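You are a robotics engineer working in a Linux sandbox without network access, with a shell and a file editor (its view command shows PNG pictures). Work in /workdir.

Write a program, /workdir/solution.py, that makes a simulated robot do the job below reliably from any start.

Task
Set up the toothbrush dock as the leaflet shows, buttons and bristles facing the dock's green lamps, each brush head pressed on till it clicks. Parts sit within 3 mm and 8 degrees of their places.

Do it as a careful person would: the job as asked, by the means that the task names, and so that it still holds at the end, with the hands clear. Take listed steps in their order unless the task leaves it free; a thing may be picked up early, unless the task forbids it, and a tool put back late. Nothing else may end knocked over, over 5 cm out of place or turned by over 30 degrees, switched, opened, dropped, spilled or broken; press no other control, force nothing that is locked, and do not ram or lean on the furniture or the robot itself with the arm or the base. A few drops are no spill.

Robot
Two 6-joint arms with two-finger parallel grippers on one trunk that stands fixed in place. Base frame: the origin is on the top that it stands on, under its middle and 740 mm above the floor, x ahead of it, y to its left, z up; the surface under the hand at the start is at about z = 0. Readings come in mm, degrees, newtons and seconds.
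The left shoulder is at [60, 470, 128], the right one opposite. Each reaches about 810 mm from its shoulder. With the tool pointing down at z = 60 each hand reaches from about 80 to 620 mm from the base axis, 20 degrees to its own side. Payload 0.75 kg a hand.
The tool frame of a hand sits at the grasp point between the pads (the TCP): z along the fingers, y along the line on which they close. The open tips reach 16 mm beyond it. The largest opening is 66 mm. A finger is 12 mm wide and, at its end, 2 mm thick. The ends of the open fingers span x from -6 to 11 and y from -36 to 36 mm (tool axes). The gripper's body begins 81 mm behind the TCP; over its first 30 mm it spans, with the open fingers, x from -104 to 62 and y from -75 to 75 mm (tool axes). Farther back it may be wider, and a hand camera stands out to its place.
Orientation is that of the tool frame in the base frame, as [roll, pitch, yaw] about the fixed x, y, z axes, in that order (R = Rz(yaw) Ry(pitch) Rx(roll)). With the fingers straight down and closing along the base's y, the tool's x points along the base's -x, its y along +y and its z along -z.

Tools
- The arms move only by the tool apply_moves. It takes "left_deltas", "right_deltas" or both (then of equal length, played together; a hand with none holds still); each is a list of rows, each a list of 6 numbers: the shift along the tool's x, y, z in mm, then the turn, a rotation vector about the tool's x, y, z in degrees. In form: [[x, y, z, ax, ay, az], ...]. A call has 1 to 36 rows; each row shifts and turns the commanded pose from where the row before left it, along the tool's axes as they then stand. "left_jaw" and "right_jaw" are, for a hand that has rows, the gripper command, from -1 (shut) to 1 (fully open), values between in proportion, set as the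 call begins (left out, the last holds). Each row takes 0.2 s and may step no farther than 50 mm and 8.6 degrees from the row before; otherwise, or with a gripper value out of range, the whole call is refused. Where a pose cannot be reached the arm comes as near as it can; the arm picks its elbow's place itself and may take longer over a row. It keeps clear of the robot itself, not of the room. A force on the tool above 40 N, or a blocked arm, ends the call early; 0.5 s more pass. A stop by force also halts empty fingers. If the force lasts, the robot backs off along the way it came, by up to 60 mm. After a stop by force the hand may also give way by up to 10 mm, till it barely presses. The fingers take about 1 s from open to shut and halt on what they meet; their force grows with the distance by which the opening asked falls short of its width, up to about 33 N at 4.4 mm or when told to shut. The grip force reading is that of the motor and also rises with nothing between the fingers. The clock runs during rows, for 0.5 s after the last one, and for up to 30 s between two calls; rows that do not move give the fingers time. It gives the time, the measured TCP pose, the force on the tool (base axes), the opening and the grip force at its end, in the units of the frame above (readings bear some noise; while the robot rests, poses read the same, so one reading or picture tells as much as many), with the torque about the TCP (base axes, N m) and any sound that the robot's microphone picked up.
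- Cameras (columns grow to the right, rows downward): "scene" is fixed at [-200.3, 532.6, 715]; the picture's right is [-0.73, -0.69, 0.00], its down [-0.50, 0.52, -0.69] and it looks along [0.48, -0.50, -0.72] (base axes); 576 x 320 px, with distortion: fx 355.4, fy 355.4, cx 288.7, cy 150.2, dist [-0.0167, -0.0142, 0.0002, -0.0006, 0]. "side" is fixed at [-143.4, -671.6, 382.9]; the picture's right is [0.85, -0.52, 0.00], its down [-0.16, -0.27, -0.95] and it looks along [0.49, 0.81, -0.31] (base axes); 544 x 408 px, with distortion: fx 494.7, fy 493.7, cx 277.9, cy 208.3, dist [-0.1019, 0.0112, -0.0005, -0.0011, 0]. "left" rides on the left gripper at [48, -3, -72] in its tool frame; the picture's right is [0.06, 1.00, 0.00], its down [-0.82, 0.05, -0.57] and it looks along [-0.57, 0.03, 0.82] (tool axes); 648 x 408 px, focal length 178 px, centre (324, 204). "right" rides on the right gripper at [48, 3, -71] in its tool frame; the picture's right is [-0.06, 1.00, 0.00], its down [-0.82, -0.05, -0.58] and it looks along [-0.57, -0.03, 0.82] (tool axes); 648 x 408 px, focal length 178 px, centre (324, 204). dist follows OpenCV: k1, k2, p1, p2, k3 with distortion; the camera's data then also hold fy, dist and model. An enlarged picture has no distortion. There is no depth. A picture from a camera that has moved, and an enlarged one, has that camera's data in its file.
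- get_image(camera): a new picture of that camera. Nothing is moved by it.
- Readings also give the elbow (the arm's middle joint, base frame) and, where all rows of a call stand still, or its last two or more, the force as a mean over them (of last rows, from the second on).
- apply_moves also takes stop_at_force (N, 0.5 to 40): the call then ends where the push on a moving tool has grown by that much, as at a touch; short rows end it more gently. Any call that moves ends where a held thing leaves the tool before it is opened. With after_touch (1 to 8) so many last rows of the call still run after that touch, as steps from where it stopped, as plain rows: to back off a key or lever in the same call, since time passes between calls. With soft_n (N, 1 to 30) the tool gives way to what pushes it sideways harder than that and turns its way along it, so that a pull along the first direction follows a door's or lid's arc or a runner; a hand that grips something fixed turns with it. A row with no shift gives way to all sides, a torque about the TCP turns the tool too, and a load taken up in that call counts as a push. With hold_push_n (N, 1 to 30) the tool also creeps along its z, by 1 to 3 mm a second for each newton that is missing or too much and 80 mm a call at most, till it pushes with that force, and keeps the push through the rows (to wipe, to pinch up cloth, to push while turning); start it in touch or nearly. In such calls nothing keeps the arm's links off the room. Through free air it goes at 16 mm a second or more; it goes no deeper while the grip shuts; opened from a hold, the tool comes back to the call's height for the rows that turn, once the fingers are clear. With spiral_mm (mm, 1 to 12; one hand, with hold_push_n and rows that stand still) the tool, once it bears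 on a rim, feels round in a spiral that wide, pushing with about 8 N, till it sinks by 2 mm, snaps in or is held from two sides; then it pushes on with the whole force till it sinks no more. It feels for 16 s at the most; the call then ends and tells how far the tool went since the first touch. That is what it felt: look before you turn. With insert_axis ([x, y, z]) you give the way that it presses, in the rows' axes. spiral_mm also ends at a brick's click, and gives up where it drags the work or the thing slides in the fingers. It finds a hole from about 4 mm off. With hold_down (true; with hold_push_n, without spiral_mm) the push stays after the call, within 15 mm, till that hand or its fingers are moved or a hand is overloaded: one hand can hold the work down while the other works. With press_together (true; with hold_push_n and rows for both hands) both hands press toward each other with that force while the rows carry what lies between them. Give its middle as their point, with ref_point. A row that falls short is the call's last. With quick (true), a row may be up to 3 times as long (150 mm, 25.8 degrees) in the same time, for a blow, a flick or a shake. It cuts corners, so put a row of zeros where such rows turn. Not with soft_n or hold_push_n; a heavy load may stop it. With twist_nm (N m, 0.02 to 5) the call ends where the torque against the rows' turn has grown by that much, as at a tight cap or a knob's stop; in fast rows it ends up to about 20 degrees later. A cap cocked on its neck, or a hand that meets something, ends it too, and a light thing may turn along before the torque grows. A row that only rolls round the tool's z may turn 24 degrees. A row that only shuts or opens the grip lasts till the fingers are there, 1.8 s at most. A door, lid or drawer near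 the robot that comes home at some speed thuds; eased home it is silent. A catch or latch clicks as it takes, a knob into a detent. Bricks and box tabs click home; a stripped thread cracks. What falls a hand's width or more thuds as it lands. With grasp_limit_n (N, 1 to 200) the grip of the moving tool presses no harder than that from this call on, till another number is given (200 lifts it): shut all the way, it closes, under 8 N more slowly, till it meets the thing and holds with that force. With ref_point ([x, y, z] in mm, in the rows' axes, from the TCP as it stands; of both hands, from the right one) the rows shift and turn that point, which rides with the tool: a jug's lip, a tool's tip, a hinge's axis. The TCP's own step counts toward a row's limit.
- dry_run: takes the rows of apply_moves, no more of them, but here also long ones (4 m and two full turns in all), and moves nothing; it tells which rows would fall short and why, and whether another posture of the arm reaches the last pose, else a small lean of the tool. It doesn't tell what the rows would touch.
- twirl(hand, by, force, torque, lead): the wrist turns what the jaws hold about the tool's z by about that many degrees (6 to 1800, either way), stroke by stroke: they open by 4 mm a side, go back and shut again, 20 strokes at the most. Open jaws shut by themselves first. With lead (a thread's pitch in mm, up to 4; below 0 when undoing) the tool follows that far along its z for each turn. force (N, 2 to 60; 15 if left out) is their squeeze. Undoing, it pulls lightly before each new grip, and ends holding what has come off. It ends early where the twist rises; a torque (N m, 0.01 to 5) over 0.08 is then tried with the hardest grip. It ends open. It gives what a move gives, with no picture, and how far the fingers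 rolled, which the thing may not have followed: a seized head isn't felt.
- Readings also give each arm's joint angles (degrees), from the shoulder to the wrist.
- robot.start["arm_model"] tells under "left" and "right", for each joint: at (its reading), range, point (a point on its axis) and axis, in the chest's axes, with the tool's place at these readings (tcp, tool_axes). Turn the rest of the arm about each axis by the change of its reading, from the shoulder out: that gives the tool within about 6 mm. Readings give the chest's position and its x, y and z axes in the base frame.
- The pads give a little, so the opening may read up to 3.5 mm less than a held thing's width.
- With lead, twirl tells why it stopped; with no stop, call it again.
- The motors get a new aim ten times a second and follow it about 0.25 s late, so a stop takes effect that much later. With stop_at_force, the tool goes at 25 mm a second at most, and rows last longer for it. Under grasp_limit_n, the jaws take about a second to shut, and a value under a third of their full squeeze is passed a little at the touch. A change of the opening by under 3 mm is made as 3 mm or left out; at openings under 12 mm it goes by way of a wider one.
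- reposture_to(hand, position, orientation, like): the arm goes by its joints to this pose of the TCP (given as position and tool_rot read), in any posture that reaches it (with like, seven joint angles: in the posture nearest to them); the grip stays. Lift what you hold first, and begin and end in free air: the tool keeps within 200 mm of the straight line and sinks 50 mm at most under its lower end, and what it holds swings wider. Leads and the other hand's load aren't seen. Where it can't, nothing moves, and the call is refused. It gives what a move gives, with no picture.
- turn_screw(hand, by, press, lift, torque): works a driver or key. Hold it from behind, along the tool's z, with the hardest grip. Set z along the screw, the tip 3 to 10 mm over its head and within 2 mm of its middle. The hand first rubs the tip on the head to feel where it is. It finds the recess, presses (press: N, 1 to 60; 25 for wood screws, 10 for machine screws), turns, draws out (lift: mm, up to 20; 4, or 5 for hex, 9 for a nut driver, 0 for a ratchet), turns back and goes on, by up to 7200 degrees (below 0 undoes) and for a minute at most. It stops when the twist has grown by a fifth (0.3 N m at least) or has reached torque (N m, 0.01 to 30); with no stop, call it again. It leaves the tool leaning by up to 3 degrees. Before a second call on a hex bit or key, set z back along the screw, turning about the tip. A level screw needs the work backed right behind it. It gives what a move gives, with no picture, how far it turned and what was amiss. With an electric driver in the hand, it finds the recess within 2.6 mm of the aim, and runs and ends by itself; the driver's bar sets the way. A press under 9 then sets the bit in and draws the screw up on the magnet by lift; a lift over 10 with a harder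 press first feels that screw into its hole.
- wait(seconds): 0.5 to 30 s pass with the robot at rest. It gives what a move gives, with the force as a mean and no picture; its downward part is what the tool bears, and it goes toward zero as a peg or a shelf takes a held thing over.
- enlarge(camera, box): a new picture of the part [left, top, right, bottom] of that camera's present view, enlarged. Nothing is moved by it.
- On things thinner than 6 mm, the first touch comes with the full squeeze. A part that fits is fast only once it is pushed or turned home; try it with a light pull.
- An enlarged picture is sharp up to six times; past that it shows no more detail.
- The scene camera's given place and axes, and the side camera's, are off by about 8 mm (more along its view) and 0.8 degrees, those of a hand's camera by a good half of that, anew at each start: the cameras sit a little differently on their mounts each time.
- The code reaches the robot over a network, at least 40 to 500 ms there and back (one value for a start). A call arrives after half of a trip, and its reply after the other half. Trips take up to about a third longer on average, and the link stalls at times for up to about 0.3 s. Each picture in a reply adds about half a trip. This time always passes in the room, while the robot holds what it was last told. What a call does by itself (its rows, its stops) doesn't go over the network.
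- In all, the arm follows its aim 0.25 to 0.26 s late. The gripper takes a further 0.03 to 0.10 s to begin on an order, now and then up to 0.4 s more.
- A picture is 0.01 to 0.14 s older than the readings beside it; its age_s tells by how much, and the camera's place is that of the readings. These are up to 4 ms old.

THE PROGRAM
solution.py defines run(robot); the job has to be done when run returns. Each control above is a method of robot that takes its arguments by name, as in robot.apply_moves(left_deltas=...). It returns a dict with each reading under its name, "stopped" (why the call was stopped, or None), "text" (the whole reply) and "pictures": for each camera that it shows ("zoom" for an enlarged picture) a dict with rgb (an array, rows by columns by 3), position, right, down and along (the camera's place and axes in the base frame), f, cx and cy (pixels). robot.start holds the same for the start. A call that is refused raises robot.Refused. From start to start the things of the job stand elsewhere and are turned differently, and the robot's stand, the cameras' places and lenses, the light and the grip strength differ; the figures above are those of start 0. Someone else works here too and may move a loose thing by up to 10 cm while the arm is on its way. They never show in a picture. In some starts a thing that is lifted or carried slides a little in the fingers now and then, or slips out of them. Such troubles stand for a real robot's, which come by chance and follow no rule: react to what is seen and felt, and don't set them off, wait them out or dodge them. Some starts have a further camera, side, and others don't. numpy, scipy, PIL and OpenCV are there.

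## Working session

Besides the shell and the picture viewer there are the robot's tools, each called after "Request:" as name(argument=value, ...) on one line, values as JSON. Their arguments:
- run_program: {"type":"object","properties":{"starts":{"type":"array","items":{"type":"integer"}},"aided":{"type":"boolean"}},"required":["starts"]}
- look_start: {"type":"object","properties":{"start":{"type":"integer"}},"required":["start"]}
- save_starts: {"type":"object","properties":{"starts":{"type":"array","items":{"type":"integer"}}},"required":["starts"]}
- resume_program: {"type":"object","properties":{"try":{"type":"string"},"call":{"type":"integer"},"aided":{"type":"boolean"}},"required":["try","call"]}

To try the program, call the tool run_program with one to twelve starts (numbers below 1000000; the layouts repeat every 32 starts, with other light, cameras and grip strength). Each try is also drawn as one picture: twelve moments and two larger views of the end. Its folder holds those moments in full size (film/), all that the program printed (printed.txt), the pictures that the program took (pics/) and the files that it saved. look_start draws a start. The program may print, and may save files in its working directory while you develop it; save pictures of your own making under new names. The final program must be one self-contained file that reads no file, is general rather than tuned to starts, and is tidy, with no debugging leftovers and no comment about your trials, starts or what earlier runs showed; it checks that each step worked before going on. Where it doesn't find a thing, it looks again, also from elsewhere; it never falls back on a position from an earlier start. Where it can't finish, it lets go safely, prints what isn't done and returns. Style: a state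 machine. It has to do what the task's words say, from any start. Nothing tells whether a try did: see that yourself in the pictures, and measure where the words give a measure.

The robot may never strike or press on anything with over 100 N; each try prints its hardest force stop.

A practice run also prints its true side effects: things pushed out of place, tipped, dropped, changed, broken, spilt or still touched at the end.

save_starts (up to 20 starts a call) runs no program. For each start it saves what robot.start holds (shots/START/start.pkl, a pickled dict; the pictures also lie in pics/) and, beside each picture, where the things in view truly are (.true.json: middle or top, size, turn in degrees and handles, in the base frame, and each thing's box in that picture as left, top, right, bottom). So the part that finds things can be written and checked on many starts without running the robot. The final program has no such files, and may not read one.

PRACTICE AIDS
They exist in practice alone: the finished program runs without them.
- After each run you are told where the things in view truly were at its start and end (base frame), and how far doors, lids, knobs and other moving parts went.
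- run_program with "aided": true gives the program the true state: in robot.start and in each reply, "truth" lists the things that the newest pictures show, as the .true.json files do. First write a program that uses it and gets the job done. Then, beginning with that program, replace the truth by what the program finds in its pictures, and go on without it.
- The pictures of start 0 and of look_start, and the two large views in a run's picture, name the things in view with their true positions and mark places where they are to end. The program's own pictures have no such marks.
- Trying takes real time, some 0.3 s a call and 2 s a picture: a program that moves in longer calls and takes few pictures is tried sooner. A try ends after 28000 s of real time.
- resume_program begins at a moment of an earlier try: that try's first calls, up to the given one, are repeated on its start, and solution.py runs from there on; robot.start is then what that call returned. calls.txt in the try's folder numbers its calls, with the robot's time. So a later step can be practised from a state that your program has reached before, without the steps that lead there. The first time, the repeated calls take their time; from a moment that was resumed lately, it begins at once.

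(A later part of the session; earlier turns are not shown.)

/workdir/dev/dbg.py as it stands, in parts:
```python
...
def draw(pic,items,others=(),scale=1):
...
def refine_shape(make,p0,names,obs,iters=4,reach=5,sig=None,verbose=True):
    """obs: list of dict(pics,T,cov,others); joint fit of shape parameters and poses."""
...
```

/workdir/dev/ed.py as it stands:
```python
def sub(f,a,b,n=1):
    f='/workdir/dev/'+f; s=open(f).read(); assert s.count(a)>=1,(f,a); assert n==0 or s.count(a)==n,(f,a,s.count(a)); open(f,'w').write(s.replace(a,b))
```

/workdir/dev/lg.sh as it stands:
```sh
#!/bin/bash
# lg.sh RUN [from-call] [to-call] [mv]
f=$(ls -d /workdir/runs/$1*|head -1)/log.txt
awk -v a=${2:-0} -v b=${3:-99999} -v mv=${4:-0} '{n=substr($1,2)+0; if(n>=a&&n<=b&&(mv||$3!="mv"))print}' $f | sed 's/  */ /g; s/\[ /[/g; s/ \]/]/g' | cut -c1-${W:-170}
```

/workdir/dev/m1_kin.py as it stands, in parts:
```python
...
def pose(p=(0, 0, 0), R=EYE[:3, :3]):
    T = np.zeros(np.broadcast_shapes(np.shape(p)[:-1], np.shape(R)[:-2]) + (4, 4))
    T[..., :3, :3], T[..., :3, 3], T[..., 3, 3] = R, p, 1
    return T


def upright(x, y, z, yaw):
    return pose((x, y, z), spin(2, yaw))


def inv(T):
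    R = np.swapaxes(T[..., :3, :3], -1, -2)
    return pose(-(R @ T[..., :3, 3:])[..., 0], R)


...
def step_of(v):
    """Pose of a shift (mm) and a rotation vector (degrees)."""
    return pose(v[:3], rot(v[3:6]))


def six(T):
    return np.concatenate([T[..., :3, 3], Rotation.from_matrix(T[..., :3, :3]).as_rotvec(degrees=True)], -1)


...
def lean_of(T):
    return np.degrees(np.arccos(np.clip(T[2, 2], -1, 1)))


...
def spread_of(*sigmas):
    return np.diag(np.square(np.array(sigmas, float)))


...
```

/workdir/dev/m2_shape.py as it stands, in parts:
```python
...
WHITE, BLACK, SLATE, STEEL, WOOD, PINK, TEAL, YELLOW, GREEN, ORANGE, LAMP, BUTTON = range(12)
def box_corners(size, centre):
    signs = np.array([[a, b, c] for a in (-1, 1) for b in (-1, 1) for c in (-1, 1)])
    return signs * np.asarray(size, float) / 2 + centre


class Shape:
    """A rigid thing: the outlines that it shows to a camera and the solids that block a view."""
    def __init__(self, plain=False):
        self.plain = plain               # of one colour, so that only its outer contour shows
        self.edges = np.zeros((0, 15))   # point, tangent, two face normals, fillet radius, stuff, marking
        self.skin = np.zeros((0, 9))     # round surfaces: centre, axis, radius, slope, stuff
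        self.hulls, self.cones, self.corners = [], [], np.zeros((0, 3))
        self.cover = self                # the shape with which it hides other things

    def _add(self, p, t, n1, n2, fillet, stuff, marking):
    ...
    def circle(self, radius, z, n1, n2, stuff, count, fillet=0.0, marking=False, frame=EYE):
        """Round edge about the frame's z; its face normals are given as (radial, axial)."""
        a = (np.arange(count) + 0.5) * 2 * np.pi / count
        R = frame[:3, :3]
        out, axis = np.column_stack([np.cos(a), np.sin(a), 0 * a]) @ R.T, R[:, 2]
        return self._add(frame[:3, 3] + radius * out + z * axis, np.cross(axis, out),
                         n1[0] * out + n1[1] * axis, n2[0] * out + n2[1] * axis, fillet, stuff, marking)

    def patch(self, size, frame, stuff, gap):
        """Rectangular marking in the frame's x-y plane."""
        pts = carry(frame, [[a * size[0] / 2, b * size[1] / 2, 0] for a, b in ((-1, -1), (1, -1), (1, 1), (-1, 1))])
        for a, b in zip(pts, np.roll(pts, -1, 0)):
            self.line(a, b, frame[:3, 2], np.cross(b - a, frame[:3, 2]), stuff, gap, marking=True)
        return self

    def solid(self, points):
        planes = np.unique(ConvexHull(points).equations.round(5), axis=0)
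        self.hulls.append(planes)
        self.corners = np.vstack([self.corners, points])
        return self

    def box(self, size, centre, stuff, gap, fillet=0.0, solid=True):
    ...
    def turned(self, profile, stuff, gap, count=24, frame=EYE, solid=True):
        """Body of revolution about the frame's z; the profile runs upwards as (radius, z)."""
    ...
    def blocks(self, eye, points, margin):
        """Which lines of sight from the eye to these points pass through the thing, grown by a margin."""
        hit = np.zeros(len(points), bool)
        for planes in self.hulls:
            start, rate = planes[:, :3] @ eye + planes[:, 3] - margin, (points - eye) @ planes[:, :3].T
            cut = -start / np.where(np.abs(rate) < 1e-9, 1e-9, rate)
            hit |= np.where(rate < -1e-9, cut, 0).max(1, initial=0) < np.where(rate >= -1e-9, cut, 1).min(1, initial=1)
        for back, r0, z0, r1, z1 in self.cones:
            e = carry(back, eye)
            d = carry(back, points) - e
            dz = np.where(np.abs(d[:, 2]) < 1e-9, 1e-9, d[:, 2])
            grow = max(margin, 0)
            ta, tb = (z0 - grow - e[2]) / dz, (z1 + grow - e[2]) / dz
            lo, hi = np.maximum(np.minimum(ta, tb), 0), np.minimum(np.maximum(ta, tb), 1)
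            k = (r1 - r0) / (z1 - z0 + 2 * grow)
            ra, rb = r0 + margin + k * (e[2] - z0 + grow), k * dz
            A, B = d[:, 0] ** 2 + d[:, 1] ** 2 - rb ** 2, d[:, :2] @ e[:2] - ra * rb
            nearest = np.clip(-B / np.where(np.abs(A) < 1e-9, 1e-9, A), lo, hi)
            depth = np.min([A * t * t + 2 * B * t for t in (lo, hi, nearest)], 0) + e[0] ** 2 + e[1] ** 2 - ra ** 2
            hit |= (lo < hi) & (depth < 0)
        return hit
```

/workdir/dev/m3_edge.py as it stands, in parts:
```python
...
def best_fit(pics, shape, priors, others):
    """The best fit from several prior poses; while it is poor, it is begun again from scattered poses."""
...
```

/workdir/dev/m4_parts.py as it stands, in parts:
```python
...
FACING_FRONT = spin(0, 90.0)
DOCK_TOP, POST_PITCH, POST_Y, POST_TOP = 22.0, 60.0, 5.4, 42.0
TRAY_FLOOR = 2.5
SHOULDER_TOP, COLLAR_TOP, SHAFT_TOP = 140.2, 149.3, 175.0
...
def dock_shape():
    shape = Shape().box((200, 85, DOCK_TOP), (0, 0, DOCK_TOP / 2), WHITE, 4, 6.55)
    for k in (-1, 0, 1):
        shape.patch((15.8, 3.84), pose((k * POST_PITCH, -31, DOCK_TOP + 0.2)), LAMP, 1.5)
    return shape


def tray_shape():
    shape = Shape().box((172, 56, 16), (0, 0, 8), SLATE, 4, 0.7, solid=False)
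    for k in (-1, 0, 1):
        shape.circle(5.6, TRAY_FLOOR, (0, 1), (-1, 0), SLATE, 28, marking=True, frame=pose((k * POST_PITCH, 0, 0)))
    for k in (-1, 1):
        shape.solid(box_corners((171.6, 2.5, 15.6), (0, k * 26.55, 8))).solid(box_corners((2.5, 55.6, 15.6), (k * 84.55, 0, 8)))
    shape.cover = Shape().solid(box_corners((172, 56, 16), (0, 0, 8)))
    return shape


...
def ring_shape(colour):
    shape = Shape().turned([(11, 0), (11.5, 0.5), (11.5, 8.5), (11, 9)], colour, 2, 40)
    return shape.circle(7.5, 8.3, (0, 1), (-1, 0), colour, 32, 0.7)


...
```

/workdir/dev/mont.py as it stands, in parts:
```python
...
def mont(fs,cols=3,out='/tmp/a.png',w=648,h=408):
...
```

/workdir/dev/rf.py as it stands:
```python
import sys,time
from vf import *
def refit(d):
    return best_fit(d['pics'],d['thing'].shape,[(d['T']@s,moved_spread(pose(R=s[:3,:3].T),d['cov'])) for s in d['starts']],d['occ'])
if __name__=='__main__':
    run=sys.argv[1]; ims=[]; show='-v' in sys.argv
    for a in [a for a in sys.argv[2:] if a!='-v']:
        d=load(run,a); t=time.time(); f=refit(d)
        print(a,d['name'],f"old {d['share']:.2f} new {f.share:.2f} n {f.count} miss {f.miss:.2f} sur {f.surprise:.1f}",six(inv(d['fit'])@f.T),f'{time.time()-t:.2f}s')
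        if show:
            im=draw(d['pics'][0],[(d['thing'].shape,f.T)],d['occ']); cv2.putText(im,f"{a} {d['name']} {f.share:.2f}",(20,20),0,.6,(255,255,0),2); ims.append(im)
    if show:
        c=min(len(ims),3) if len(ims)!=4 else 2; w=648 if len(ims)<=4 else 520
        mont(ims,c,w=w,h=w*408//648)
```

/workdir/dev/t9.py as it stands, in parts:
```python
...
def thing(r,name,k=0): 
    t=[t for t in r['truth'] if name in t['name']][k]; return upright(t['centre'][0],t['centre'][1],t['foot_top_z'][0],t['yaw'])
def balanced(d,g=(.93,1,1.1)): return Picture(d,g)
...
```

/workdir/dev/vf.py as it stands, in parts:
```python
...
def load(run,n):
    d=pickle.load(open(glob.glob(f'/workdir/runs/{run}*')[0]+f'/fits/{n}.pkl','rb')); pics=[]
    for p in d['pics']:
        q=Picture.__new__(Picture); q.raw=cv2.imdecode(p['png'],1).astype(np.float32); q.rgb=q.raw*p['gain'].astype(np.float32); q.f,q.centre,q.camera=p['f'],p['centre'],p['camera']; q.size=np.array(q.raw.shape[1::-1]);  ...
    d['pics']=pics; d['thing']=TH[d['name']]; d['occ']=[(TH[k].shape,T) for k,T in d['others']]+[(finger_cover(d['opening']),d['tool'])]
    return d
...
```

```bash
cd /workdir/dev; python3 vf.py 017 38 41 42 51 52 50; W=190 ./lg.sh 017 160 400 | grep -v "survey\|resid\|errors\|settle" | sed 's/foot_top_z/z/; s/share //; s/ real.*//'
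```

```text
[160 t303] fit 52 black handle l 0.71 n 175 miss 0.56 sur 1.2 f 844 moved [-0.19 -1.31 -0.93 -0.07 0.3 -0.27] true [300.0, 63.0, 116.0] -103 tilt=0 z=[28.0, 203.0]
[160 t303] check black handle [0.42 0.32 0.3 0.04]
[160 t303] STATE CHOOSE black handle
[160 t303] PLAN pink handle left cost 2.8 lean 0 q [-42. -5. 115. -0. 70. -91.] spot None
[160 t303] STATE PICK pink handle
[162 t307] fit 53 pink handle l 0.81 n 170 miss 0.39 sur 0.5 f 858 moved [-0.16 0.35 -0.33 -0.17 0.01 1.01] true [293.0, 256.0, 93.0] -81 tilt=0 z=[5.0, 180.0]
[165 t311] fit 54 pink handle l 0.84 n 174 miss 0.48 sur 0.4 f 298 moved [0.28 -0.21 0.07 -0.07 -0.15 -0.06] true [293.0, 256.0, 93.0] -81 tilt=0 z=[5.0, 180.0]
[165 t311] grasp off [-0.27 -0.14 -0.23 -0.05 0.08 0.03]
[166 t314] grip 25.1 26.5
[168 t316] fit 55 pink handle l 0.80 n 175 miss 0.50 sur 0.4 f 292 moved [-0.62 -0.16 -0.27 -0.13 0.24 -0.31] true [291.0, 256.0, 141.0] -81 tilt=0 z=[54.0, 229.0]
[168 t316] STATE CARRY pink handle
[169 t319] STATE ALIGN pink handle
[170 t319] fit 56 pink handle l 0.88 n 194 miss 0.45 sur 0.1 f 294 moved [-0.05 0.06 0. 0.04 0.04 -0.21] true [313.0, 123.0, 160.0] -104 tilt=1 z=[72.0, 248.0]
[171 t319] fit 57 dock l 1.00 n 117 miss 0.14 sur 0.2 f 412 moved [0.05 0.12 0.09 -0.03 -0.01 -0.01] true [295.0, 64.0, 21.0] -103 tilt=0 z=[0.0, 42.0]
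[171 t319] align 0 [-2.12 -1.86 24.61 -0.54 0.69 -0.41]
[176 t326] fit 58 pink handle l 0.89 n 196 miss 0.42 sur 0.2 f 294 moved [0.04 0.17 0.04 0.05 -0.04 -0.05] true [314.0, 121.0, 136.0] -103 tilt=0 z=[48.0, 224.0]
[177 t326] fit 59 dock l 1.00 n 111 miss 0.15 sur 0.2 f 395 moved [-0.2 0.06 0.02 -0.04 0.01 0.02] true [295.0, 64.0, 21.0] -103 tilt=0 z=[0.0, 42.0]
[177 t326] align 1 [0.02 -0.08 0.38 -0.05 -0.04 0.04]
[177 t326] STATE INSERT pink handle
[178 t328] insert 10.5 10.79 [-0.3 0.1 -0.1] [-0.03 0.02 0.03 -0.03 -0.09 0.09]
[179 t330] insert -2.5 1.09 [-0.7 0.8 11.] [-0.02 0.18 0.43 -0.01 -0.55 0.07]
[179 t330] STATE RELEASE pink handle
[182 t335] STATE CHECK pink handle
[183 t335] fit 60 pink handle l 0.89 n 193 miss 0.37 sur 0.4 f 825 moved [0.24 0.06 -0.19 0.19 0.01 0.39] true [313.0, 122.0, 116.0] -103 tilt=0 z=[28.0, 203.0]
[183 t335] check pink handle [0.76 1.01 0.49 0.08]
[183 t335] STATE CHOOSE pink handle
[183 t335] PLAN teal handle left cost 4.2 lean 10 q [-39. -12. 123. 11. 68. -86.] spot None
[183 t335] STATE PICK teal handle
[185 t338] fit 61 teal handle l 0.78 n 163 miss 0.40 sur 0.9 f 664 moved [-0.61 -1.69 -0.6 -0.3 -0.11 0.6] true [298.0, 321.0, 93.0] -87 tilt=0 z=[5.0, 180.0]
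[188 t343] fit 62 teal handle l 0.83 n 170 miss 0.39 sur 0.3 f 258 moved [0.04 -0.01 -0.01 -0.11 -0.06 -0.12] true [298.0, 321.0, 93.0] -87 tilt=0 z=[5.0, 180.0]
[188 t343] grasp off [0.89 0.07 0.8 -0.1 0.09 -0.14]
[189 t346] grip 25.1 26.5
[191 t347] fit 63 teal handle l 0.80 n 173 miss 0.41 sur 0.4 f 256 moved [0.11 0.16 -0.25 0.05 -0.15 -0.32] true [295.0, 321.0, 141.0] -87 tilt=0 z=[54.0, 229.0]
[191 t347] STATE CARRY teal handle
[192 t354] STATE ALIGN teal handle
[193 t354] fit 64 teal handle l 0.73 n 160 miss 0.37 sur 0.0 f 257 moved [-0.08 -0.04 0.01 -0.01 0.05 -0.05] true [289.0, 4.0, 158.0] -104 tilt=1 z=[70.0, 246.0]
[194 t354] fit 65 dock l 1.00 n 166 miss 0.15 sur 0.5 f 380 moved [0.43 -0.63 -0.31 -0.03 -0.03 0.01] true [295.0, 64.0, 21.0] -103 tilt=0 z=[0.0, 42.0]
[194 t354] align 0 [-1.63 1.34 22.26 -0.16 1.19 -0.09]
[200 t363] fit 66 teal handle l 0.77 n 168 miss 0.36 sur 0.1 f 257 moved [0. -0.04 0.02 -0.02 0.02 -0.03] true [287.0, 4.0, 134.0] -103 tilt=0 z=[47.0, 222.0]
[201 t363] fit 67 dock l 1.00 n 161 miss 0.11 sur 0.2 f 364 moved [0.02 0.26 0.1 -0.02 0. -0.] true [295.0, 64.0, 21.0] -103 tilt=0 z=[0.0, 42.0]
[201 t363] align 1 [0.6 -0.23 -1.22 -0.03 -0.13 -0.03]
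[206 t371] fit 68 teal handle l 0.75 n 164 miss 0.35 sur 0.1 f 257 moved [-0.03 -0.08 -0.01 -0.04 0.01 -0.] true [288.0, 4.0, 139.0] -103 tilt=0 z=[52.0, 227.0]
[207 t371] fit 69 dock l 1.00 n 161 miss 0.11 sur 0.2 f 368 moved [-0.14 -0.3 -0.05 -0.04 0.01 0.01] true [295.0, 64.0, 21.0] -103 tilt=0 z=[0.0, 42.0]
[207 t371] align 2 [0.77 0.11 3.67 -0.08 -0.3 -0.09]
[212 t379] fit 70 teal handle l 0.77 n 168 miss 0.36 sur 0.1 f 257 moved [-0.07 -0.03 0.01 -0.02 0.03 -0.01] true [287.0, 4.0, 134.0] -103 tilt=0 z=[47.0, 222.0]
[213 t379] fit 71 dock l 1.00 n 161 miss 0.10 sur 0.2 f 365 moved [0.13 0.09 0.13 -0.01 -0.01 -0.01] true [295.0, 64.0, 21.0] -103 tilt=0 z=[0.0, 42.0]
[213 t379] align 3 [0.49 -0.54 -1.05 -0.08 -0.23 -0.03]
[218 t387] fit 72 teal handle l 0.78 n 169 miss 0.36 sur 0.2 f 257 moved [-0.1 -0.14 0.04 -0.07 0.05 -0.02] true [288.0, 4.0, 134.0] -104 tilt=0 z=[46.0, 221.0]
[219 t387] fit 73 dock l 1.00 n 161 miss 0.10 sur 0.2 f 362 moved [0.14 0.17 -0.08 -0.01 -0.02 -0.02] true [295.0, 64.0, 21.0] -103 tilt=0 z=[0.0, 42.0]
[219 t387] align 4 [-0.21 -0.16 -2.09 -0.28 0.2 -0.26]
[223 t395] STATE INSERT teal handle
[224 t396] insert 10.5 11.62 [0.6 -4.5 -0.6] [-0.07 -0.04 0.3 0.06 -0.32 -0.16]
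[225 t398] insert -2.5 1.12 [0.2 -2.1 -0.4] [-0.08 0.27 0.23 0.05 -0.35 -0.24]
[225 t398] STATE RELEASE teal handle
[228 t404] STATE CHECK teal handle
[229 t404] fit 74 teal handle l 0.82 n 182 miss 0.37 sur 0.4 f 644 moved [0.28 -0.09 -0. 0.18 0.14 -0.45] true [287.0, 4.0, 116.0] -104 tilt=0 z=[28.0, 203.0]
[229 t404] check teal handle [0.32 1.12 0.75 0.2]
[229 t404] STATE CHOOSE teal handle
[229 t404] PLAN green ring right cost 5.0 lean 19 q [62. 1. 136. -15. 56. 143.] spot None
[229 t404] STATE PICK green ring
[232 t412] fit 75 green ring r 0.90 n 57 miss 0.58 sur 1.7 f 1071 moved [0.09 -1.52 -0.06 -1.42 -0.09 -0.05] true [212.0, -292.0, 5.0] 86 tilt=0 z=[0.0, 9.0]
[235 t415] fit 76 green ring r 0.65 n 41 miss 0.49 sur 0.7 f 1071 moved [0.16 -0.04 -0.05 -0.28 -0.02 0.01] true [212.0, -292.0, 5.0] 86 tilt=0 z=[0.0, 9.0]
[235 t415] grasp off [-0.51 0.13 -0.05 -0.21 0.1 0.]
[236 t418] grip 21.8 23.0
[238 t420] fit 77 green ring r 1.00 n 43 miss 0.74 sur 1.0 f 1071 moved [0.02 -0.3 -0.57 -1.6 -0.69 -0.06] true [211.0, -292.0, 55.0] 86 tilt=0 z=[50.0, 60.0]
[238 t420] STATE CARRY green ring
[239 t426] STATE ALIGN green ring
[240 t426] fit 78 green ring r 0.88 n 38 miss 0.64 sur 0.6 f 1071 moved [0.22 -0.41 -0.53 -0.62 -0.26 -0.03] true [299.0, 63.0, 215.0] -138 tilt=2 z=[209.0, 220.0]
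[241 t426] fit 79 black handle r 0.62 n 125 miss 0.52 sur 0.9 f 556 moved [-0.95 0.55 0.98 -0.19 -0.33 0.04] true [300.0, 63.0, 116.0] -103 tilt=0 z=[28.0, 203.0]
[241 t426] align 0 [1.93 -0.3 28.35 -0.75 -0.12 -0.04]
[247 t435] fit 80 green ring r 0.87 n 33 miss 0.74 sur 0.3 f 1071 moved [-0.05 0.07 0.11 -0. 0.03 0.02] true [300.0, 61.0, 187.0] -138 tilt=3 z=[181.0, 192.0]
[248 t435] fit 81 black handle r 0.66 n 96 miss 0.55 sur 0.5 f 495 moved [0.17 -0.14 -0.17 -0.07 -0.19 0.29] true [300.0, 63.0, 116.0] -103 tilt=0 z=[28.0, 203.0]
[248 t435] align 1 [-0.8 0.79 0.74 -0.2 0.03 -0.35]
[253 t443] fit 82 green ring r 0.90 n 35 miss 0.78 sur 0.1 f 1071 moved [0. 0.02 0.01 -0.07 0.03 0.03] true [301.0, 61.0, 186.0] -138 tilt=4 z=[181.0, 192.0]
[254 t443] fit 83 black handle r 0.68 n 99 miss 0.52 sur 0.6 f 496 moved [0.13 0.09 0.05 -0.01 -0.08 -0.58] true [300.0, 63.0, 116.0] -103 tilt=0 z=[28.0, 203.0]
[254 t443] align 2 [-1.77 0.23 0.45 0.12 0.29 0.43]
[259 t451] fit 84 green ring r 0.87 n 33 miss 0.77 sur 0.1 f 1071 moved [-0.02 0. 0.03 0.05 0.06 0.03] true [300.0, 62.0, 186.0] -138 tilt=4 z=[181.0, 192.0]
[260 t451] fit 85 black handle r 0.65 n 91 miss 0.49 sur 0.3 f 495 moved [0.2 0.04 -0.06 0. -0.02 -0.29] true [300.0, 63.0, 116.0] -103 tilt=0 z=[28.0, 203.0]
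[260 t451] align 3 [-0.67 0.49 0.26 0.02 0.02 0.39]
[265 t458] fit 86 green ring r 0.87 n 33 miss 0.75 sur 0.1 f 1071 moved [0. 0. -0.01 0. 0.04 0.02] true [301.0, 61.0, 186.0] -138 tilt=4 z=[181.0, 191.0]
[266 t458] fit 87 black handle r 0.69 n 98 miss 0.65 sur 0.5 f 495 moved [-0.21 0.07 -0.26 -0.03 -0.15 0.21] true [300.0, 63.0, 116.0] -103 tilt=0 z=[28.0, 203.0]
[266 t458] align 4 [-1.2 0.97 0.53 -0.19 0.21 -0.27]
[270 t466] STATE INSERT green ring
[271 t468] insert 2.1 1.72 [2.5 5.7 1.9] [0.01 -0.07 0.06 -0.01 -0.03 0.23]
[272 t469] insert -2.5 0.78 [2.6 5.2 3.] [0.01 0.02 0.52 -0.05 -0.18 0.36]
[272 t469] STATE RELEASE green ring
[275 t474] STATE CHECK green ring
[276 t474] fit 88 green ring r 0.93 n 54 miss 0.50 sur 1.8 f 1071 moved [-1.12 1.34 0.31 -0.85 -0.31 -0.05] true [300.0, 62.0, 173.0] -138 tilt=0 z=[168.0, 177.0]
[276 t474] check green ring [1.33 1.27 0. 1.26]
[276 t474] STATE CHOOSE green ring
[276 t474] PLAN yellow ring right cost 11.4 lean 29 q [71. 8. 130. 41. 47. 62.] spot None
[276 t474] STATE PICK yellow ring
[278 t479] fit 89 yellow ring r 1.00 n 40 miss 0.12 sur 0.3 f 1071 moved [0.2 0.4 0.45 0. -0.03 0.01] true [64.0, -146.0, 5.0] 52 tilt=0 z=[0.0, 9.0]
[282 t484] fit 90 yellow ring r 1.00 n 40 miss 0.20 sur 0.3 f 967 moved [-0.2 0.22 -0.19 0.01 0.01 -0.] true [64.0, -146.0, 5.0] 52 tilt=0 z=[0.0, 9.0]
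[282 t484] grasp off [-0.51 -0.16 -0.23 0.21 0.06 0.23]
[283 t486] grip 21.3 23.0
[285 t488] fit 91 yellow ring r 1.00 n 25 miss 0.14 sur 0.5 f 969 moved [-0.7 0.21 -0.06 -0.01 -0.01 -0.01] true [66.0, -148.0, 54.0] 52 tilt=1 z=[50.0, 59.0]
[285 t488] STATE CARRY yellow ring
[286 t494] STATE ALIGN yellow ring
[287 t494] fit 92 yellow ring r 1.00 n 25 miss 0.30 sur 0.1 f 968 moved [0.11 -0.05 -0.12 -0.02 -0.1 0.01] true [312.0, 116.0, 210.0] -31 tilt=1 z=[205.0, 215.0]
[288 t494] fit 93 pink handle r 0.00 n 0 miss 9.00 sur 0.0 f 894 moved [0. 0. 0. 0. 0. 0.] true [313.0, 122.0, 116.0] -103 tilt=0 z=[28.0, 203.0]
[288 t494] fit 94 pink handle r 0.35 n 14 miss 0.73 sur 2.2 f 894 moved [-1.8 11.04 -2.65 -1.8 -2.23 0.05] true [313.0, 122.0, 116.0] -103 tilt=0 z=[28.0, 203.0]
[289 t494] fit 95 pink handle r 0.16 n 8 miss 0.62 sur 2.3 f 1071 moved [-9.63 9.47 -0.54 -0.32 -0.87 0.16] true [313.0, 122.0, 116.0] -103 tilt=0 z=[28.0, 203.0]
[289 t494] fit 96 pink handle r 0.31 n 21 miss 0.59 sur 1.3 f 1071 moved [-10.07 14.06 -1.46 -0.4 -0.94 0.16] true [313.0, 122.0, 116.0] -103 tilt=0 z=[28.0, 203.0]
[289 t494] LOST pink handle
[289 t494] STATE RECOVER yellow ring
[290 t496] STATE SURVEY yellow ring
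[295 t508] guess pink handle 0.23 [334. 92. 0. 0. 0. 0.]
[295 t508] guess pink handle 0.18 [373.99 -7.42 14. -89. -15.69 15.69]
[295 t508] guess pink handle 0.09 [328.01 117.42 14. -20.53 116.4 -116.4]
[301 t519] guess pink handle 0.18 [324. -84. 14. -90. -0. -0.]
[301 t519] guess pink handle 0.18 [324. 50. 14. -0. -127.28 127.28]
[301 t519] guess pink handle 0.15 [326. 104. 0. 0. 0. 0.]
[307 t532] guess pink handle 0.65 [326. 100. 0. 0. 0. 0.]
[307 t532] guess pink handle 0.33 [322.8 90.85 14. -10.68 122.05 -122.05]
[307 t532] guess pink handle 0.28 [336. -36. 14. -90. -0. -0.]
[307 t532] guess pink handle 0.13 [336. 56. 14. -0. -127.28 127.28]
[309 t539] fit 97 pink handle l 0.05 n 7 miss 0.50 sur 1.6 f 788 moved [-1.64 1.4 -7.75 -0.43 4.99 179.88] true [314.0, 121.0, 116.0] -106 tilt=0 z=[28.0, 203.0]
[311 t541] fit 98 pink handle l 0.16 n 30 miss 0.54 sur 3.6 f 791 moved [6.84 -1.66 2.03 3.11 14.52 -1.54] true [314.0, 121.0, 116.0] -106 tilt=0 z=[28.0, 203.0]
[311 t541] STATE CARRY yellow ring
```

View /tmp/a.png

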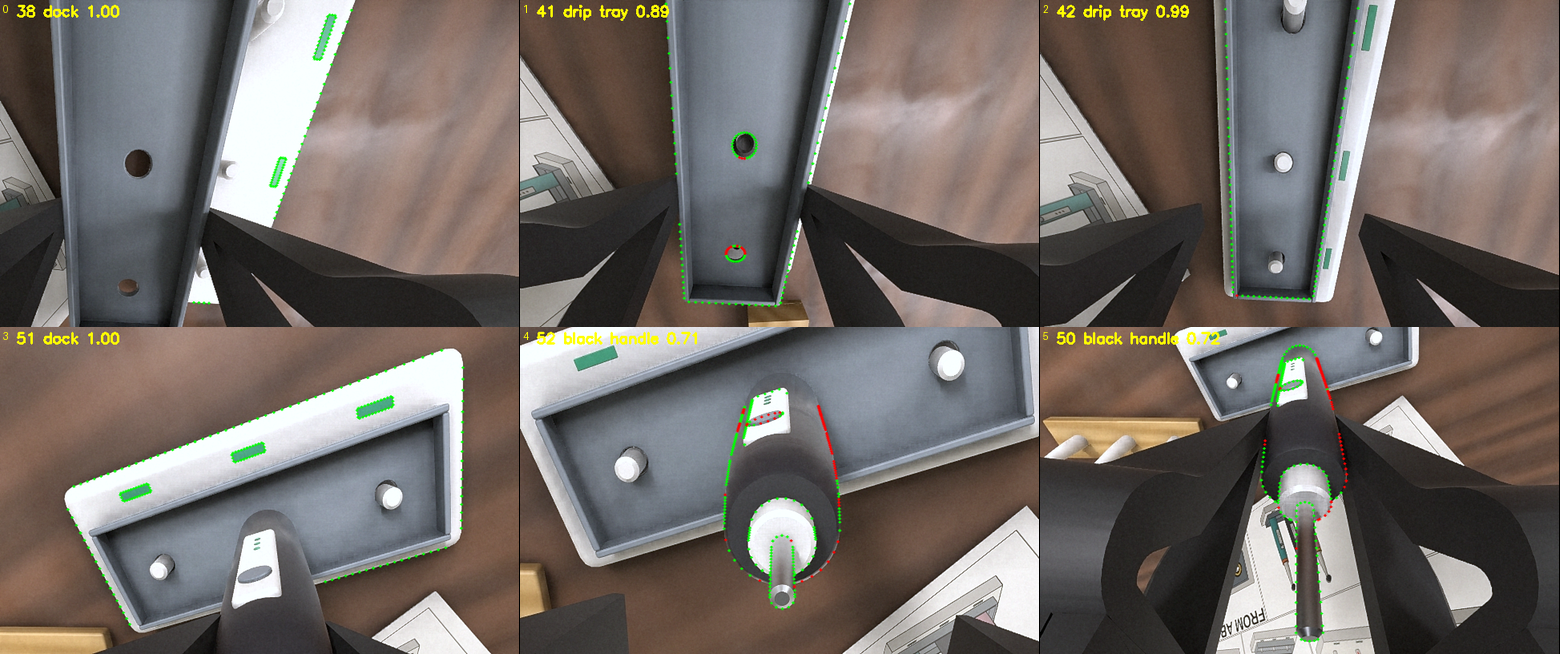

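```bash
cd /workdir/dev; grep "fit.*\(tray\|ring\)" ../runs/017_start0/log.txt | awk '{printf "%s:%s ",$4,$5}'; echo; python3 - <<'E'
from vf import *
import m3_edge
def tray(L=172,W=56,H=16,F=2.5,r=5.6,P=60,y=0,fil=0.7):
    s=Shape().box((L,W,H),(0,0,H/2),SLATE,4,fil,solid=False)
    for k in(-1,0,1): s.circle(r,F,(0,1),(-1,0),SLATE,28,marking=True,frame=pose((k*P,y,0)))
    for k in(-1,1): s.solid(box_corners((L-.4,2.5,H-.4),(0,k*(W/2-1.45),H/2))).solid(box_corners((2.5,W-.4,H-.4),(k*(L/2-1.45),0,H/2)))
    return s
obs=[]
for run,n in [('015',20),('016',20),('016',35),('016',36),('016',37),('016',38),('017',35),('017',36),('017',37),('017',39),('013',25)]:
    try: d=load(run,n)
    except Exception as e: print(run,n,e); continue
    if d['name']!='drip tray': continue
    obs.append(dict(pics=d['pics'],T=d['fit'],cov=spread_of(3,3,3,2,2,2),others=d['occ']))
p=refine_shape(tray,dict(L=172,W=56,H=16,F=2.5,r=5.6,P=60,fil=.7),['W','L','H','F','r','fil'],obs,iters=5,sig=dict(fil=.5))
for o in obs: print(six(o['T']),round(o['fit'].miss,2),round(o['fit'].share,2))
def ring(R=11.5,H=9,b=.5,r=7.5,f=.7):
    s=Shape().turned([(R-b,0),(R,b),(R,H-b),(R-b,H)],0,2,40); s.circle(r,H-f,(0,1),(-1,0),0,32,f); return s
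for col,L in ((GREEN,[('015',29),('017',29),('017',75),('017',76),('017',88)]),(YELLOW,[('015',30),('015',31),('017',30),('017',89),('017',90)]),(ORANGE,[('015',32),('017',31),('013',35)])):
    def mk(**k):
        s=ring(**k); s.edges[:,13]=col; s.skin[:,8]=col; return s
    obs=[]
    for run,n in L:
        d=load(run,n); T=d['fit']; T=upright(*T[:3,3],0) if (run,n)!=('015',30) else upright(*(T@step_of([1.2,-.85,9.6,0,0,0]))[:3,3],0)
        obs.append(dict(pics=d['pics'],T=T,T0=T,cov=spread_of(3,3,3,.3,.3,2),others=d['occ']))
    refine_shape(mk,dict(R=11.5,H=9,b=.5,r=7.5,f=.7),['H','b','r','f'],obs,iters=5,sig=dict(b=.5,f=.5))
    for o in obs: print(six(o['T']),round(o['fit'].miss,2),round(o['fit'].share,2))
E
python3 vf.py 017 29 75 76 77 82 88 90 92 93p
```

```text
12:drip 29:green 30:yellow 31:orange 35:drip 36:drip 37:drip 39:drip 40:drip 41:drip 42:drip 75:green 76:green 77:green 78:green 80:green 82:green 84:green 86:green 88:green 89:yellow 90:yellow 91:yellow 92:yellow 
rms 0.302 share 0.99 {'W': (55.87, 0.09), 'L': (171.91, 0.16), 'H': (16.27, 0.36), 'F': (4.09, 0.27), 'r': (5.45, 0.02), 'fil': (1.03, 0.27)}
[ 87.42 239.26  -1.45  -0.24   1.   146.43] 0.28 1.0
[ 87.87 238.59  -1.45  -0.22   1.   146.37] 0.32 1.0
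[ 88.32 238.22  -1.36  -0.21   0.15 146.17] 0.23 1.0
[ 88.34 238.09  -1.48  -0.31  -0.12 146.09] 0.25 1.0
[ 88.29 239.46  47.71  -0.56  -0.28 146.02] 0.39 1.0
[ 297.34   59.85   65.45    0.76    2.08 -103.29] 0.44 0.93
[ 87.55 238.34  -1.3   -0.18   0.05 146.17] 0.24 1.0
[ 87.3  238.57  -1.33  -0.34  -0.02 146.08] 0.21 1.0
[ 88.45 239.42  47.79  -1.09  -0.3  145.88] 0.4 1.0
[ 345.29   48.49   56.31   -1.39    0.94 -102.98] 0.41 0.95
[ 78.38 240.37  -2.02   0.15   0.44 145.76] 0.31 1.0
rms 0.338 share 0.89 {'H': (8.9, 0.43), 'b': (0.39, 0.23), 'r': (8.1, 0.32), 'f': (1.28, 0.35)}
[ 208.82 -293.04   -1.36    0.02    0.      0.  ] 0.35 0.87
[ 208.26 -292.73   -1.49    0.02    0.      0.  ] 0.32 0.89
[ 208.49 -294.56   -1.31    0.02    0.06   -0.  ] 0.36 0.89
[ 208.61 -294.48   -1.24   -0.14    0.     -0.  ] 0.33 0.82
[300.07  59.99 166.93  -0.02   0.03   0.  ] 0.32 0.96
rms 0.499 share 0.59 {'H': (7.41, 1.03), 'b': (0.05, 0.06), 'r': (7.29, 0.22), 'f': (0.44, 0.28)}
[  60.3  -144.98   -2.31    0.      0.02    0.  ] 0.42 0.48
[  60.51 -144.99   -1.81    0.03   -0.02   -0.  ] 0.45 0.56
[  60.02 -145.68   -1.5    -0.      0.02    0.  ] 0.38 0.51
[  60.74 -145.64   -5.69    0.01   -0.05   -0.  ] 0.72 0.5
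[  60.17 -145.45   -5.25    0.     -0.     -0.  ] 0.15 0.89
rms 0.427 share 0.91 {'H': (8.16, 0.6), 'b': (-0.01, 0.31), 'r': (7.56, 0.39), 'f': (0.82, 0.42)}
[101.56 -24.93  -2.1    0.02   0.02   0.  ] 0.29 0.95
[101.42 -25.4   -1.71   0.01   0.02   0.  ] 0.25 0.94
[ 95.94 -29.49  -0.89  -0.06  -0.01  -0.  ] 0.58 0.83
```

View /tmp/a.png

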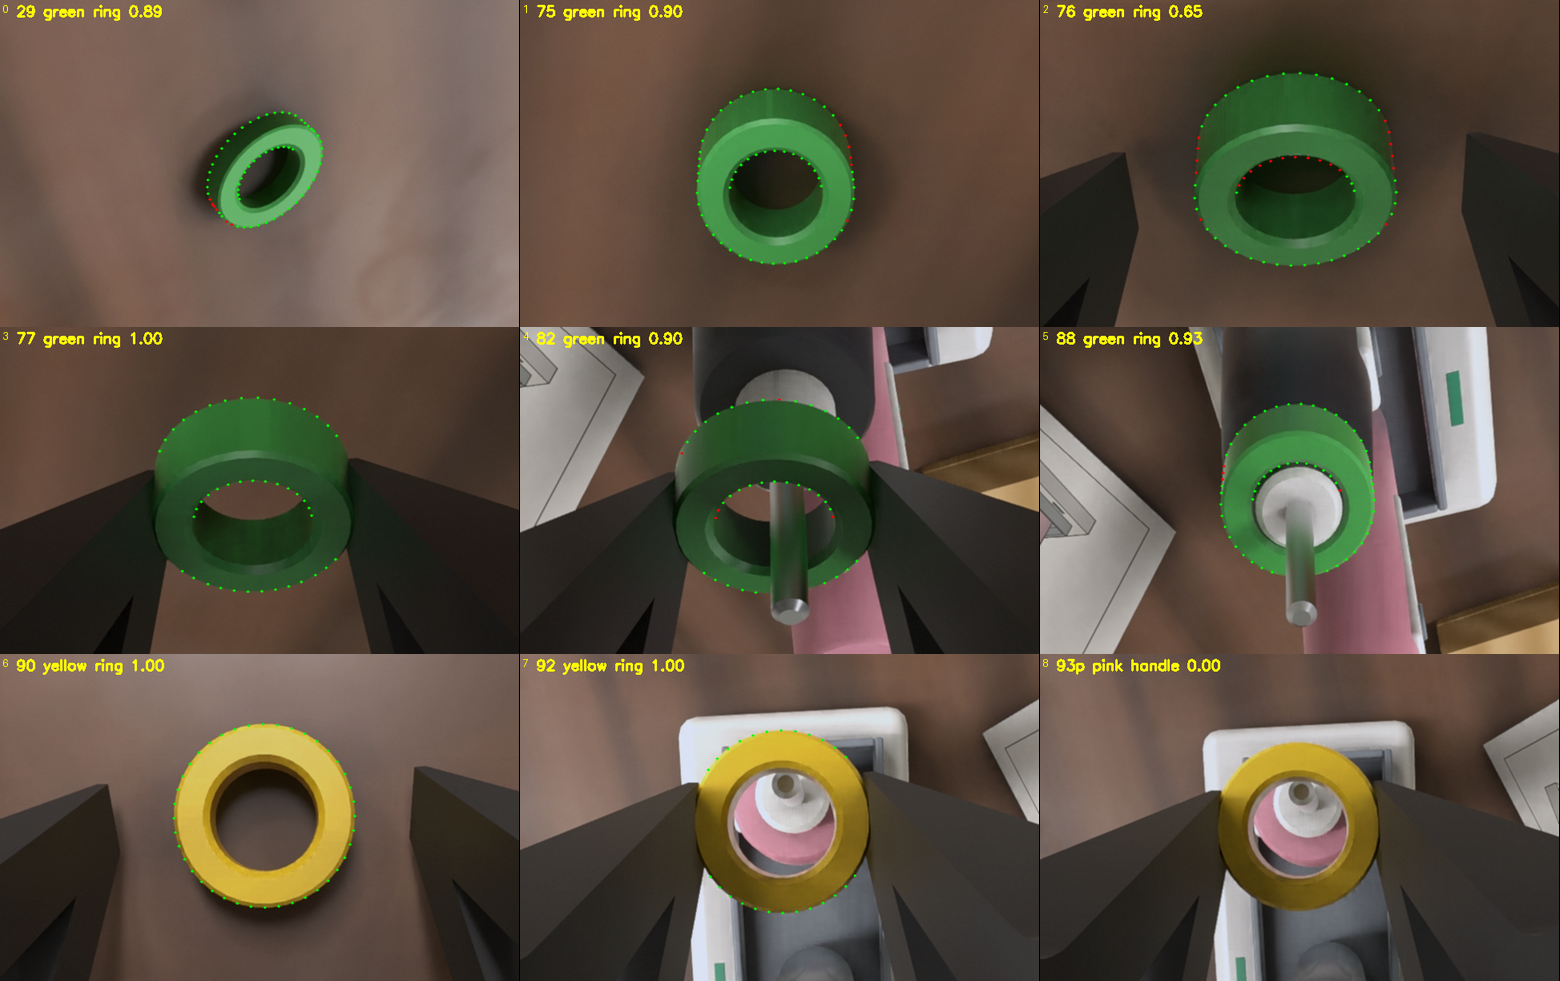

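```bash
cd /workdir/dev; python3 - <<'E'
from ed import sub
sub('m2_shape.py','''        self.hulls, self.cones, self.corners = [], [], np.zeros((0, 3))
''','''        self.hulls, self.cones, self.corners = [], [], np.zeros((0, 3))
        self.bore = None                 # radius, lower and upper end of a hole along z
''')
sub('m2_shape.py','''            hit |= (lo < hi) & (depth < 0)
        return hit
''','''            hit |= (lo < hi) & (depth < 0)
        if self.bore:
            d = points - eye
            ends = eye + d * np.clip((np.array(self.bore[1:])[:, None] - eye[2]) / (d[:, 2] + 1e-9), 0, 1)[..., None]
            hit &= np.linalg.norm(ends[..., :2], axis=-1).max(0) > self.bore[0] - margin
        return hit
''')
sub('m2_shape.py','''    def patch(self, size, frame, stuff, gap):
        """Rectangular marking in the frame's x-y plane."""''','''    def patch(self, size, frame, stuff, gap, hollow=False):
        """Rectangular marking in the frame's x-y plane; a hollow one has the stuff around it."""''')
sub('m2_shape.py','''np.cross(b - a, frame[:3, 2]), stuff''','''np.cross(a - b if hollow else b - a, frame[:3, 2]), stuff''')
E
python3 - <<'E'
from vf import *
def tray(L=172,W=56,H=16,F=4,r=5.45,P=60,fil=1.0,t=2.5,zi=15.4):
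    s=Shape().box((L,W,H),(0,0,H/2),SLATE,4,fil,solid=False).patch((L-2*t,W-2*t),pose((0,0,zi)),WHITE,4,True)
    for k in(-1,0,1): s.circle(r,F,(0,1),(-1,0),SLATE,28,marking=True,frame=pose((k*P,0,0)))
    for k in(-1,1): s.solid(box_corners((L-.6,1.9,H-.6),(0,k*(W/2-1.25),H/2))).solid(box_corners((1.9,W-.6,H-.6),(k*(L/2-1.25),0,H/2)))
    return s
obs=[]
for run,n in [('015',20),('016',20),('016',35),('016',36),('016',37),('016',38),('017',35),('017',36),('017',37),('017',39),('013',25)]:
    d=load(run,n); obs.append(dict(pics=d['pics'],T=d['fit'],cov=spread_of(3,3,3,2,2,2),others=d['occ']))
p=refine_shape(tray,dict(t=2.5,zi=15.4,fil=1.),['t','zi','fil'],obs,iters=5,sig=dict(fil=.5))
print([(round(o['fit'].miss,2),round(o['fit'].share,2)) for o in obs])
d=load('017',42); f=best_fit(d['pics'],tray(**p),[(d['T'],d['cov'])],d['occ']); print(f.share,f.miss,six(inv(d['T'])@f.T))
ims=[draw(d['pics'][0],[(tray(**p),f.T)],d['occ']),draw(obs[3]['pics'][0],[(tray(**p),obs[3]['T'])],obs[3]['others'])]
def ring(R=11.5,H=9,b=.6,r=7.5,c=.8,col=GREEN):
    s=Shape().turned([(R-b,0),(R,b),(R,H-b),(R-b,H)],col,1.6,56); s.bore=(r,c,H-c)
    return s.circle(r+c,H,(0,1),(-1,1),col,40).circle(r,H-c,(-1,1),(-1,0),col,40).circle(r,c,(-1,0),(-1,-1),col,40)
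for col,L in ((GREEN,[('015',29),('017',75),('017',76),('017',77),('017',78),('017',82)]),(YELLOW,[('015',31),('017',30),('017',89),('017',90),('017',91),('017',92)])):
    obs=[]
    for run,n in L:
        d=load(run,n); T=d['fit']; table=T[2,3]<10; T=upright(*T[:3,3],0) if table else T
        obs.append(dict(pics=d['pics'],T=T,T0=T,cov=spread_of(1,1,1,*([.3,.3] if table else [2,2]),2),others=d['occ']))
    p=refine_shape(lambda **k:ring(col=col,**k),dict(b=.6,r=7.3,c=.8),['b','r','c'],obs,iters=5,sig=dict(b=.5,c=.5),reach=7)
    for o in obs: print(six(o['T']),round(lean_of(o['T']),1),round(o['fit'].miss,2),round(o['fit'].share,2))
    ims+=[draw(o['pics'][0],[(ring(col=col,**p),o['T'])],o['others']) for o in obs[2:4]]
mont(ims,3,w=520,h=328)
E
```

```text
rms 0.326 share 0.99 {'t': (2.64, 0.03), 'zi': (15.55, 0.08), 'fil': (1.03, 0.08)}
[(np.float64(0.33), np.float64(1.0)), (np.float64(0.35), np.float64(1.0)), (np.float64(0.24), np.float64(1.0)), (np.float64(0.34), np.float64(1.0)), (np.float64(0.43), np.float64(0.99)), (np.float64(0.46), np.float64(0.94)), (np.float64(0.25), np.float64(1.0)), (np.float64(0.3), np.float64(1.0)), (np.float64(0.44), np.float64(0.99)), (np.float64(0.43), np.float64(0.96)), (np.float64(0.39), np.float64(0.99))]
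0.9274193548387096 0.4818835600439726 [ 0.32 -1.27  0.25  0.16  0.23  0.5 ]
rms 0.365 share 0.86 {'b': (0.45, 0.04), 'r': (6.92, 0.03), 'c': (0.85, 0.06)}
[ 208.81 -293.01   -1.45    0.02   -0.      0.  ] 0.0 0.3 0.84
[ 208.47 -294.57   -1.35   -0.01    0.1    -0.  ] 0.1 0.4 0.92
[ 208.59 -294.41   -1.22   -0.02    0.03   -0.  ] 0.0 0.25 0.83
[ 206.74 -294.29   48.98   -0.27    0.18   -0.4 ] 0.3 0.23 0.93
[298.61  61.32 208.12   0.3    2.5  136.31] 2.0 0.37 0.84
[301.06  58.85 180.07   0.04   4.25 136.46] 3.3 0.44 0.82
rms 0.605 share 0.9 {'b': (0.36, 0.08), 'r': (7.51, 0.02), 'c': (-0.18, 0.1)}
[  60.46 -144.96   -2.13   -0.01   -0.06    0.  ] 0.1 0.41 0.91
[  60.15 -145.79   -1.49   -0.02   -0.04   -0.  ] 0.0 0.41 0.88
[  60.31 -145.63   -3.18   -0.03    0.01   -0.  ] 0.0 0.79 0.9
[  59.92 -145.46   -1.25   -0.05    0.1     0.  ] 0.1 0.53 0.71
[  61.71 -147.7    48.57   -0.81    3.      0.11] 3.1 0.27 0.99
[312.21 116.77 205.55  -0.55   3.11 -82.76] 2.9 0.58 1.0
```

```bash
cd /workdir/dev; python3 - <<'E'
from ed import sub
sub('m4_parts.py','DOCK_TOP, POST_PITCH, POST_Y, POST_TOP = 22.0, 60.0, 5.4, 42.0\nTRAY_FLOOR = 2.5','DOCK_TOP, POST_PITCH, POST_Y, POST_TOP = 24.0, 60.0, 5.4, 42.0\nTRAY_FLOOR = 4.0')
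sub('m4_parts.py','Shape().box((200, 85, DOCK_TOP), (0, 0, DOCK_TOP / 2), WHITE, 4, 6.55)','Shape().box((200, 85, 22), (0, 0, DOCK_TOP - 11), WHITE, 4, 6.55)')
sub('m4_parts.py','''    shape = Shape().box((172, 56, 16), (0, 0, 8), SLATE, 4, 0.7, solid=False)
''','''    shape = Shape().box((172, 56, 16), (0, 0, 8), SLATE, 4, 1.0, solid=False).patch((166.7, 50.7), pose((0, 0, 15.55)), WHITE, 4, hollow=True)
''')
sub('m4_parts.py','circle(5.6, TRAY_FLOOR','circle(5.45, TRAY_FLOOR')
sub('m4_parts.py','shape.solid(box_corners((171.6, 2.5, 15.6), (0, k * 26.55, 8))).solid(box_corners((2.5, 55.6, 15.6), (k * 84.55, 0, 8)))','shape.solid(box_corners((171.4, 1.9, 15.4), (0, k * 26.75, 8))).solid(box_corners((1.9, 55.4, 15.4), (k * 84.75, 0, 8)))')
sub('m4_parts.py','''    shape = Shape().turned([(11, 0), (11.5, 0.5), (11.5, 8.5), (11, 9)], colour, 2, 40)
    return shape.circle(7.5, 8.3, (0, 1), (-1, 0), colour, 32, 0.7)
''','''    shape = Shape().turned([(11.05, 0), (11.5, 0.45), (11.5, 8.55), (11.05, 9)], colour, 1.6, 56)
    shape.bore = radius, low, high = 6.92, 0.85, 8.15
    shape.circle(radius + low, 9, (0, 1), (-1, 1), colour, 40)
    return shape.circle(radius, high, (-1, 1), (-1, 0), colour, 40).circle(radius, low, (-1, 0), (-1, -1), colour, 40)
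''')
E
python3 rf.py 017 29 30 31 75 76 77 82 88 89 90 91 92 93 35 42 | cut -c1-130
```

```text
29 green ring old 0.89 new 0.87 n 90 miss 0.31 sur 0.5 [-0.06  0.19 -0.25 -0.61 -0.2   0.04] 0.20s
30 yellow ring old 0.92 new 0.93 n 97 miss 0.30 sur 0.6 [-0.34  0.24 -0.63 -0.28 -0.51  0.05] 0.05s
31 orange ring old 0.94 new 0.94 n 96 miss 0.25 sur 0.8 [-0.21  0.37 -0.58 -0.45 -0.4   0.05] 0.04s
75 green ring old 0.90 new 0.91 n 94 miss 0.36 sur 0.8 [ 0.01 -0.04 -0.04  0.83  0.24  0.03] 0.02s
76 green ring old 0.65 new 0.83 n 78 miss 0.30 sur 0.8 [ 0.01 -0.01 -0.01  0.61  0.03 -0.02] 0.08s
77 green ring old 1.00 new 0.93 n 63 miss 0.21 sur 0.4 [-0.14  0.55  0.53  2.11  0.55 -0.16] 0.01s
82 green ring old 0.90 new 0.77 n 44 miss 0.74 sur 2.1 [-0.14  0.35  0.37  1.58  0.53 -0.03] 0.08s
88 green ring old 0.93 new 0.94 n 64 miss 0.29 sur 1.3 [ 0.01 -0.01 -0.07  0.96  0.26  0.02] 0.01s
89 yellow ring old 1.00 new 0.90 n 86 miss 0.32 sur 0.6 [ 0.07 -0.01  0.19 -0.09 -0.35 -0.04] 0.02s
90 yellow ring old 1.00 new 0.82 n 79 miss 0.28 sur 0.5 [ 0.04 -0.01 -0.01 -0.07 -0.18 -0.01] 0.08s
91 yellow ring old 1.00 new 0.77 n 58 miss 0.39 sur 0.7 [ 0.14 -0.04  0.08 -0.29 -1.06  0.06] 0.09s
92 yellow ring old 1.00 new 0.65 n 49 miss 0.43 sur 0.9 [ 0.22 -0.09  0.1  -0.91 -1.47 -0.3 ] 0.13s
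93 pink handle old 0.00 new 0.55 n 32 miss 0.53 sur 0.9 [ 1.19 -1.88 -0.74 -0.28 -0.41  0.05] 0.15s
35 drip tray old 0.97 new 1.00 n 256 miss 0.25 sur 0.9 [-0.13 -0.   -0.55 -0.14  0.15 -0.  ] 0.02s
42 drip tray old 0.99 new 0.93 n 231 miss 0.48 sur 1.1 [ 1.06 -1.08  5.23  0.   -0.03 -0.  ] 0.01s
```

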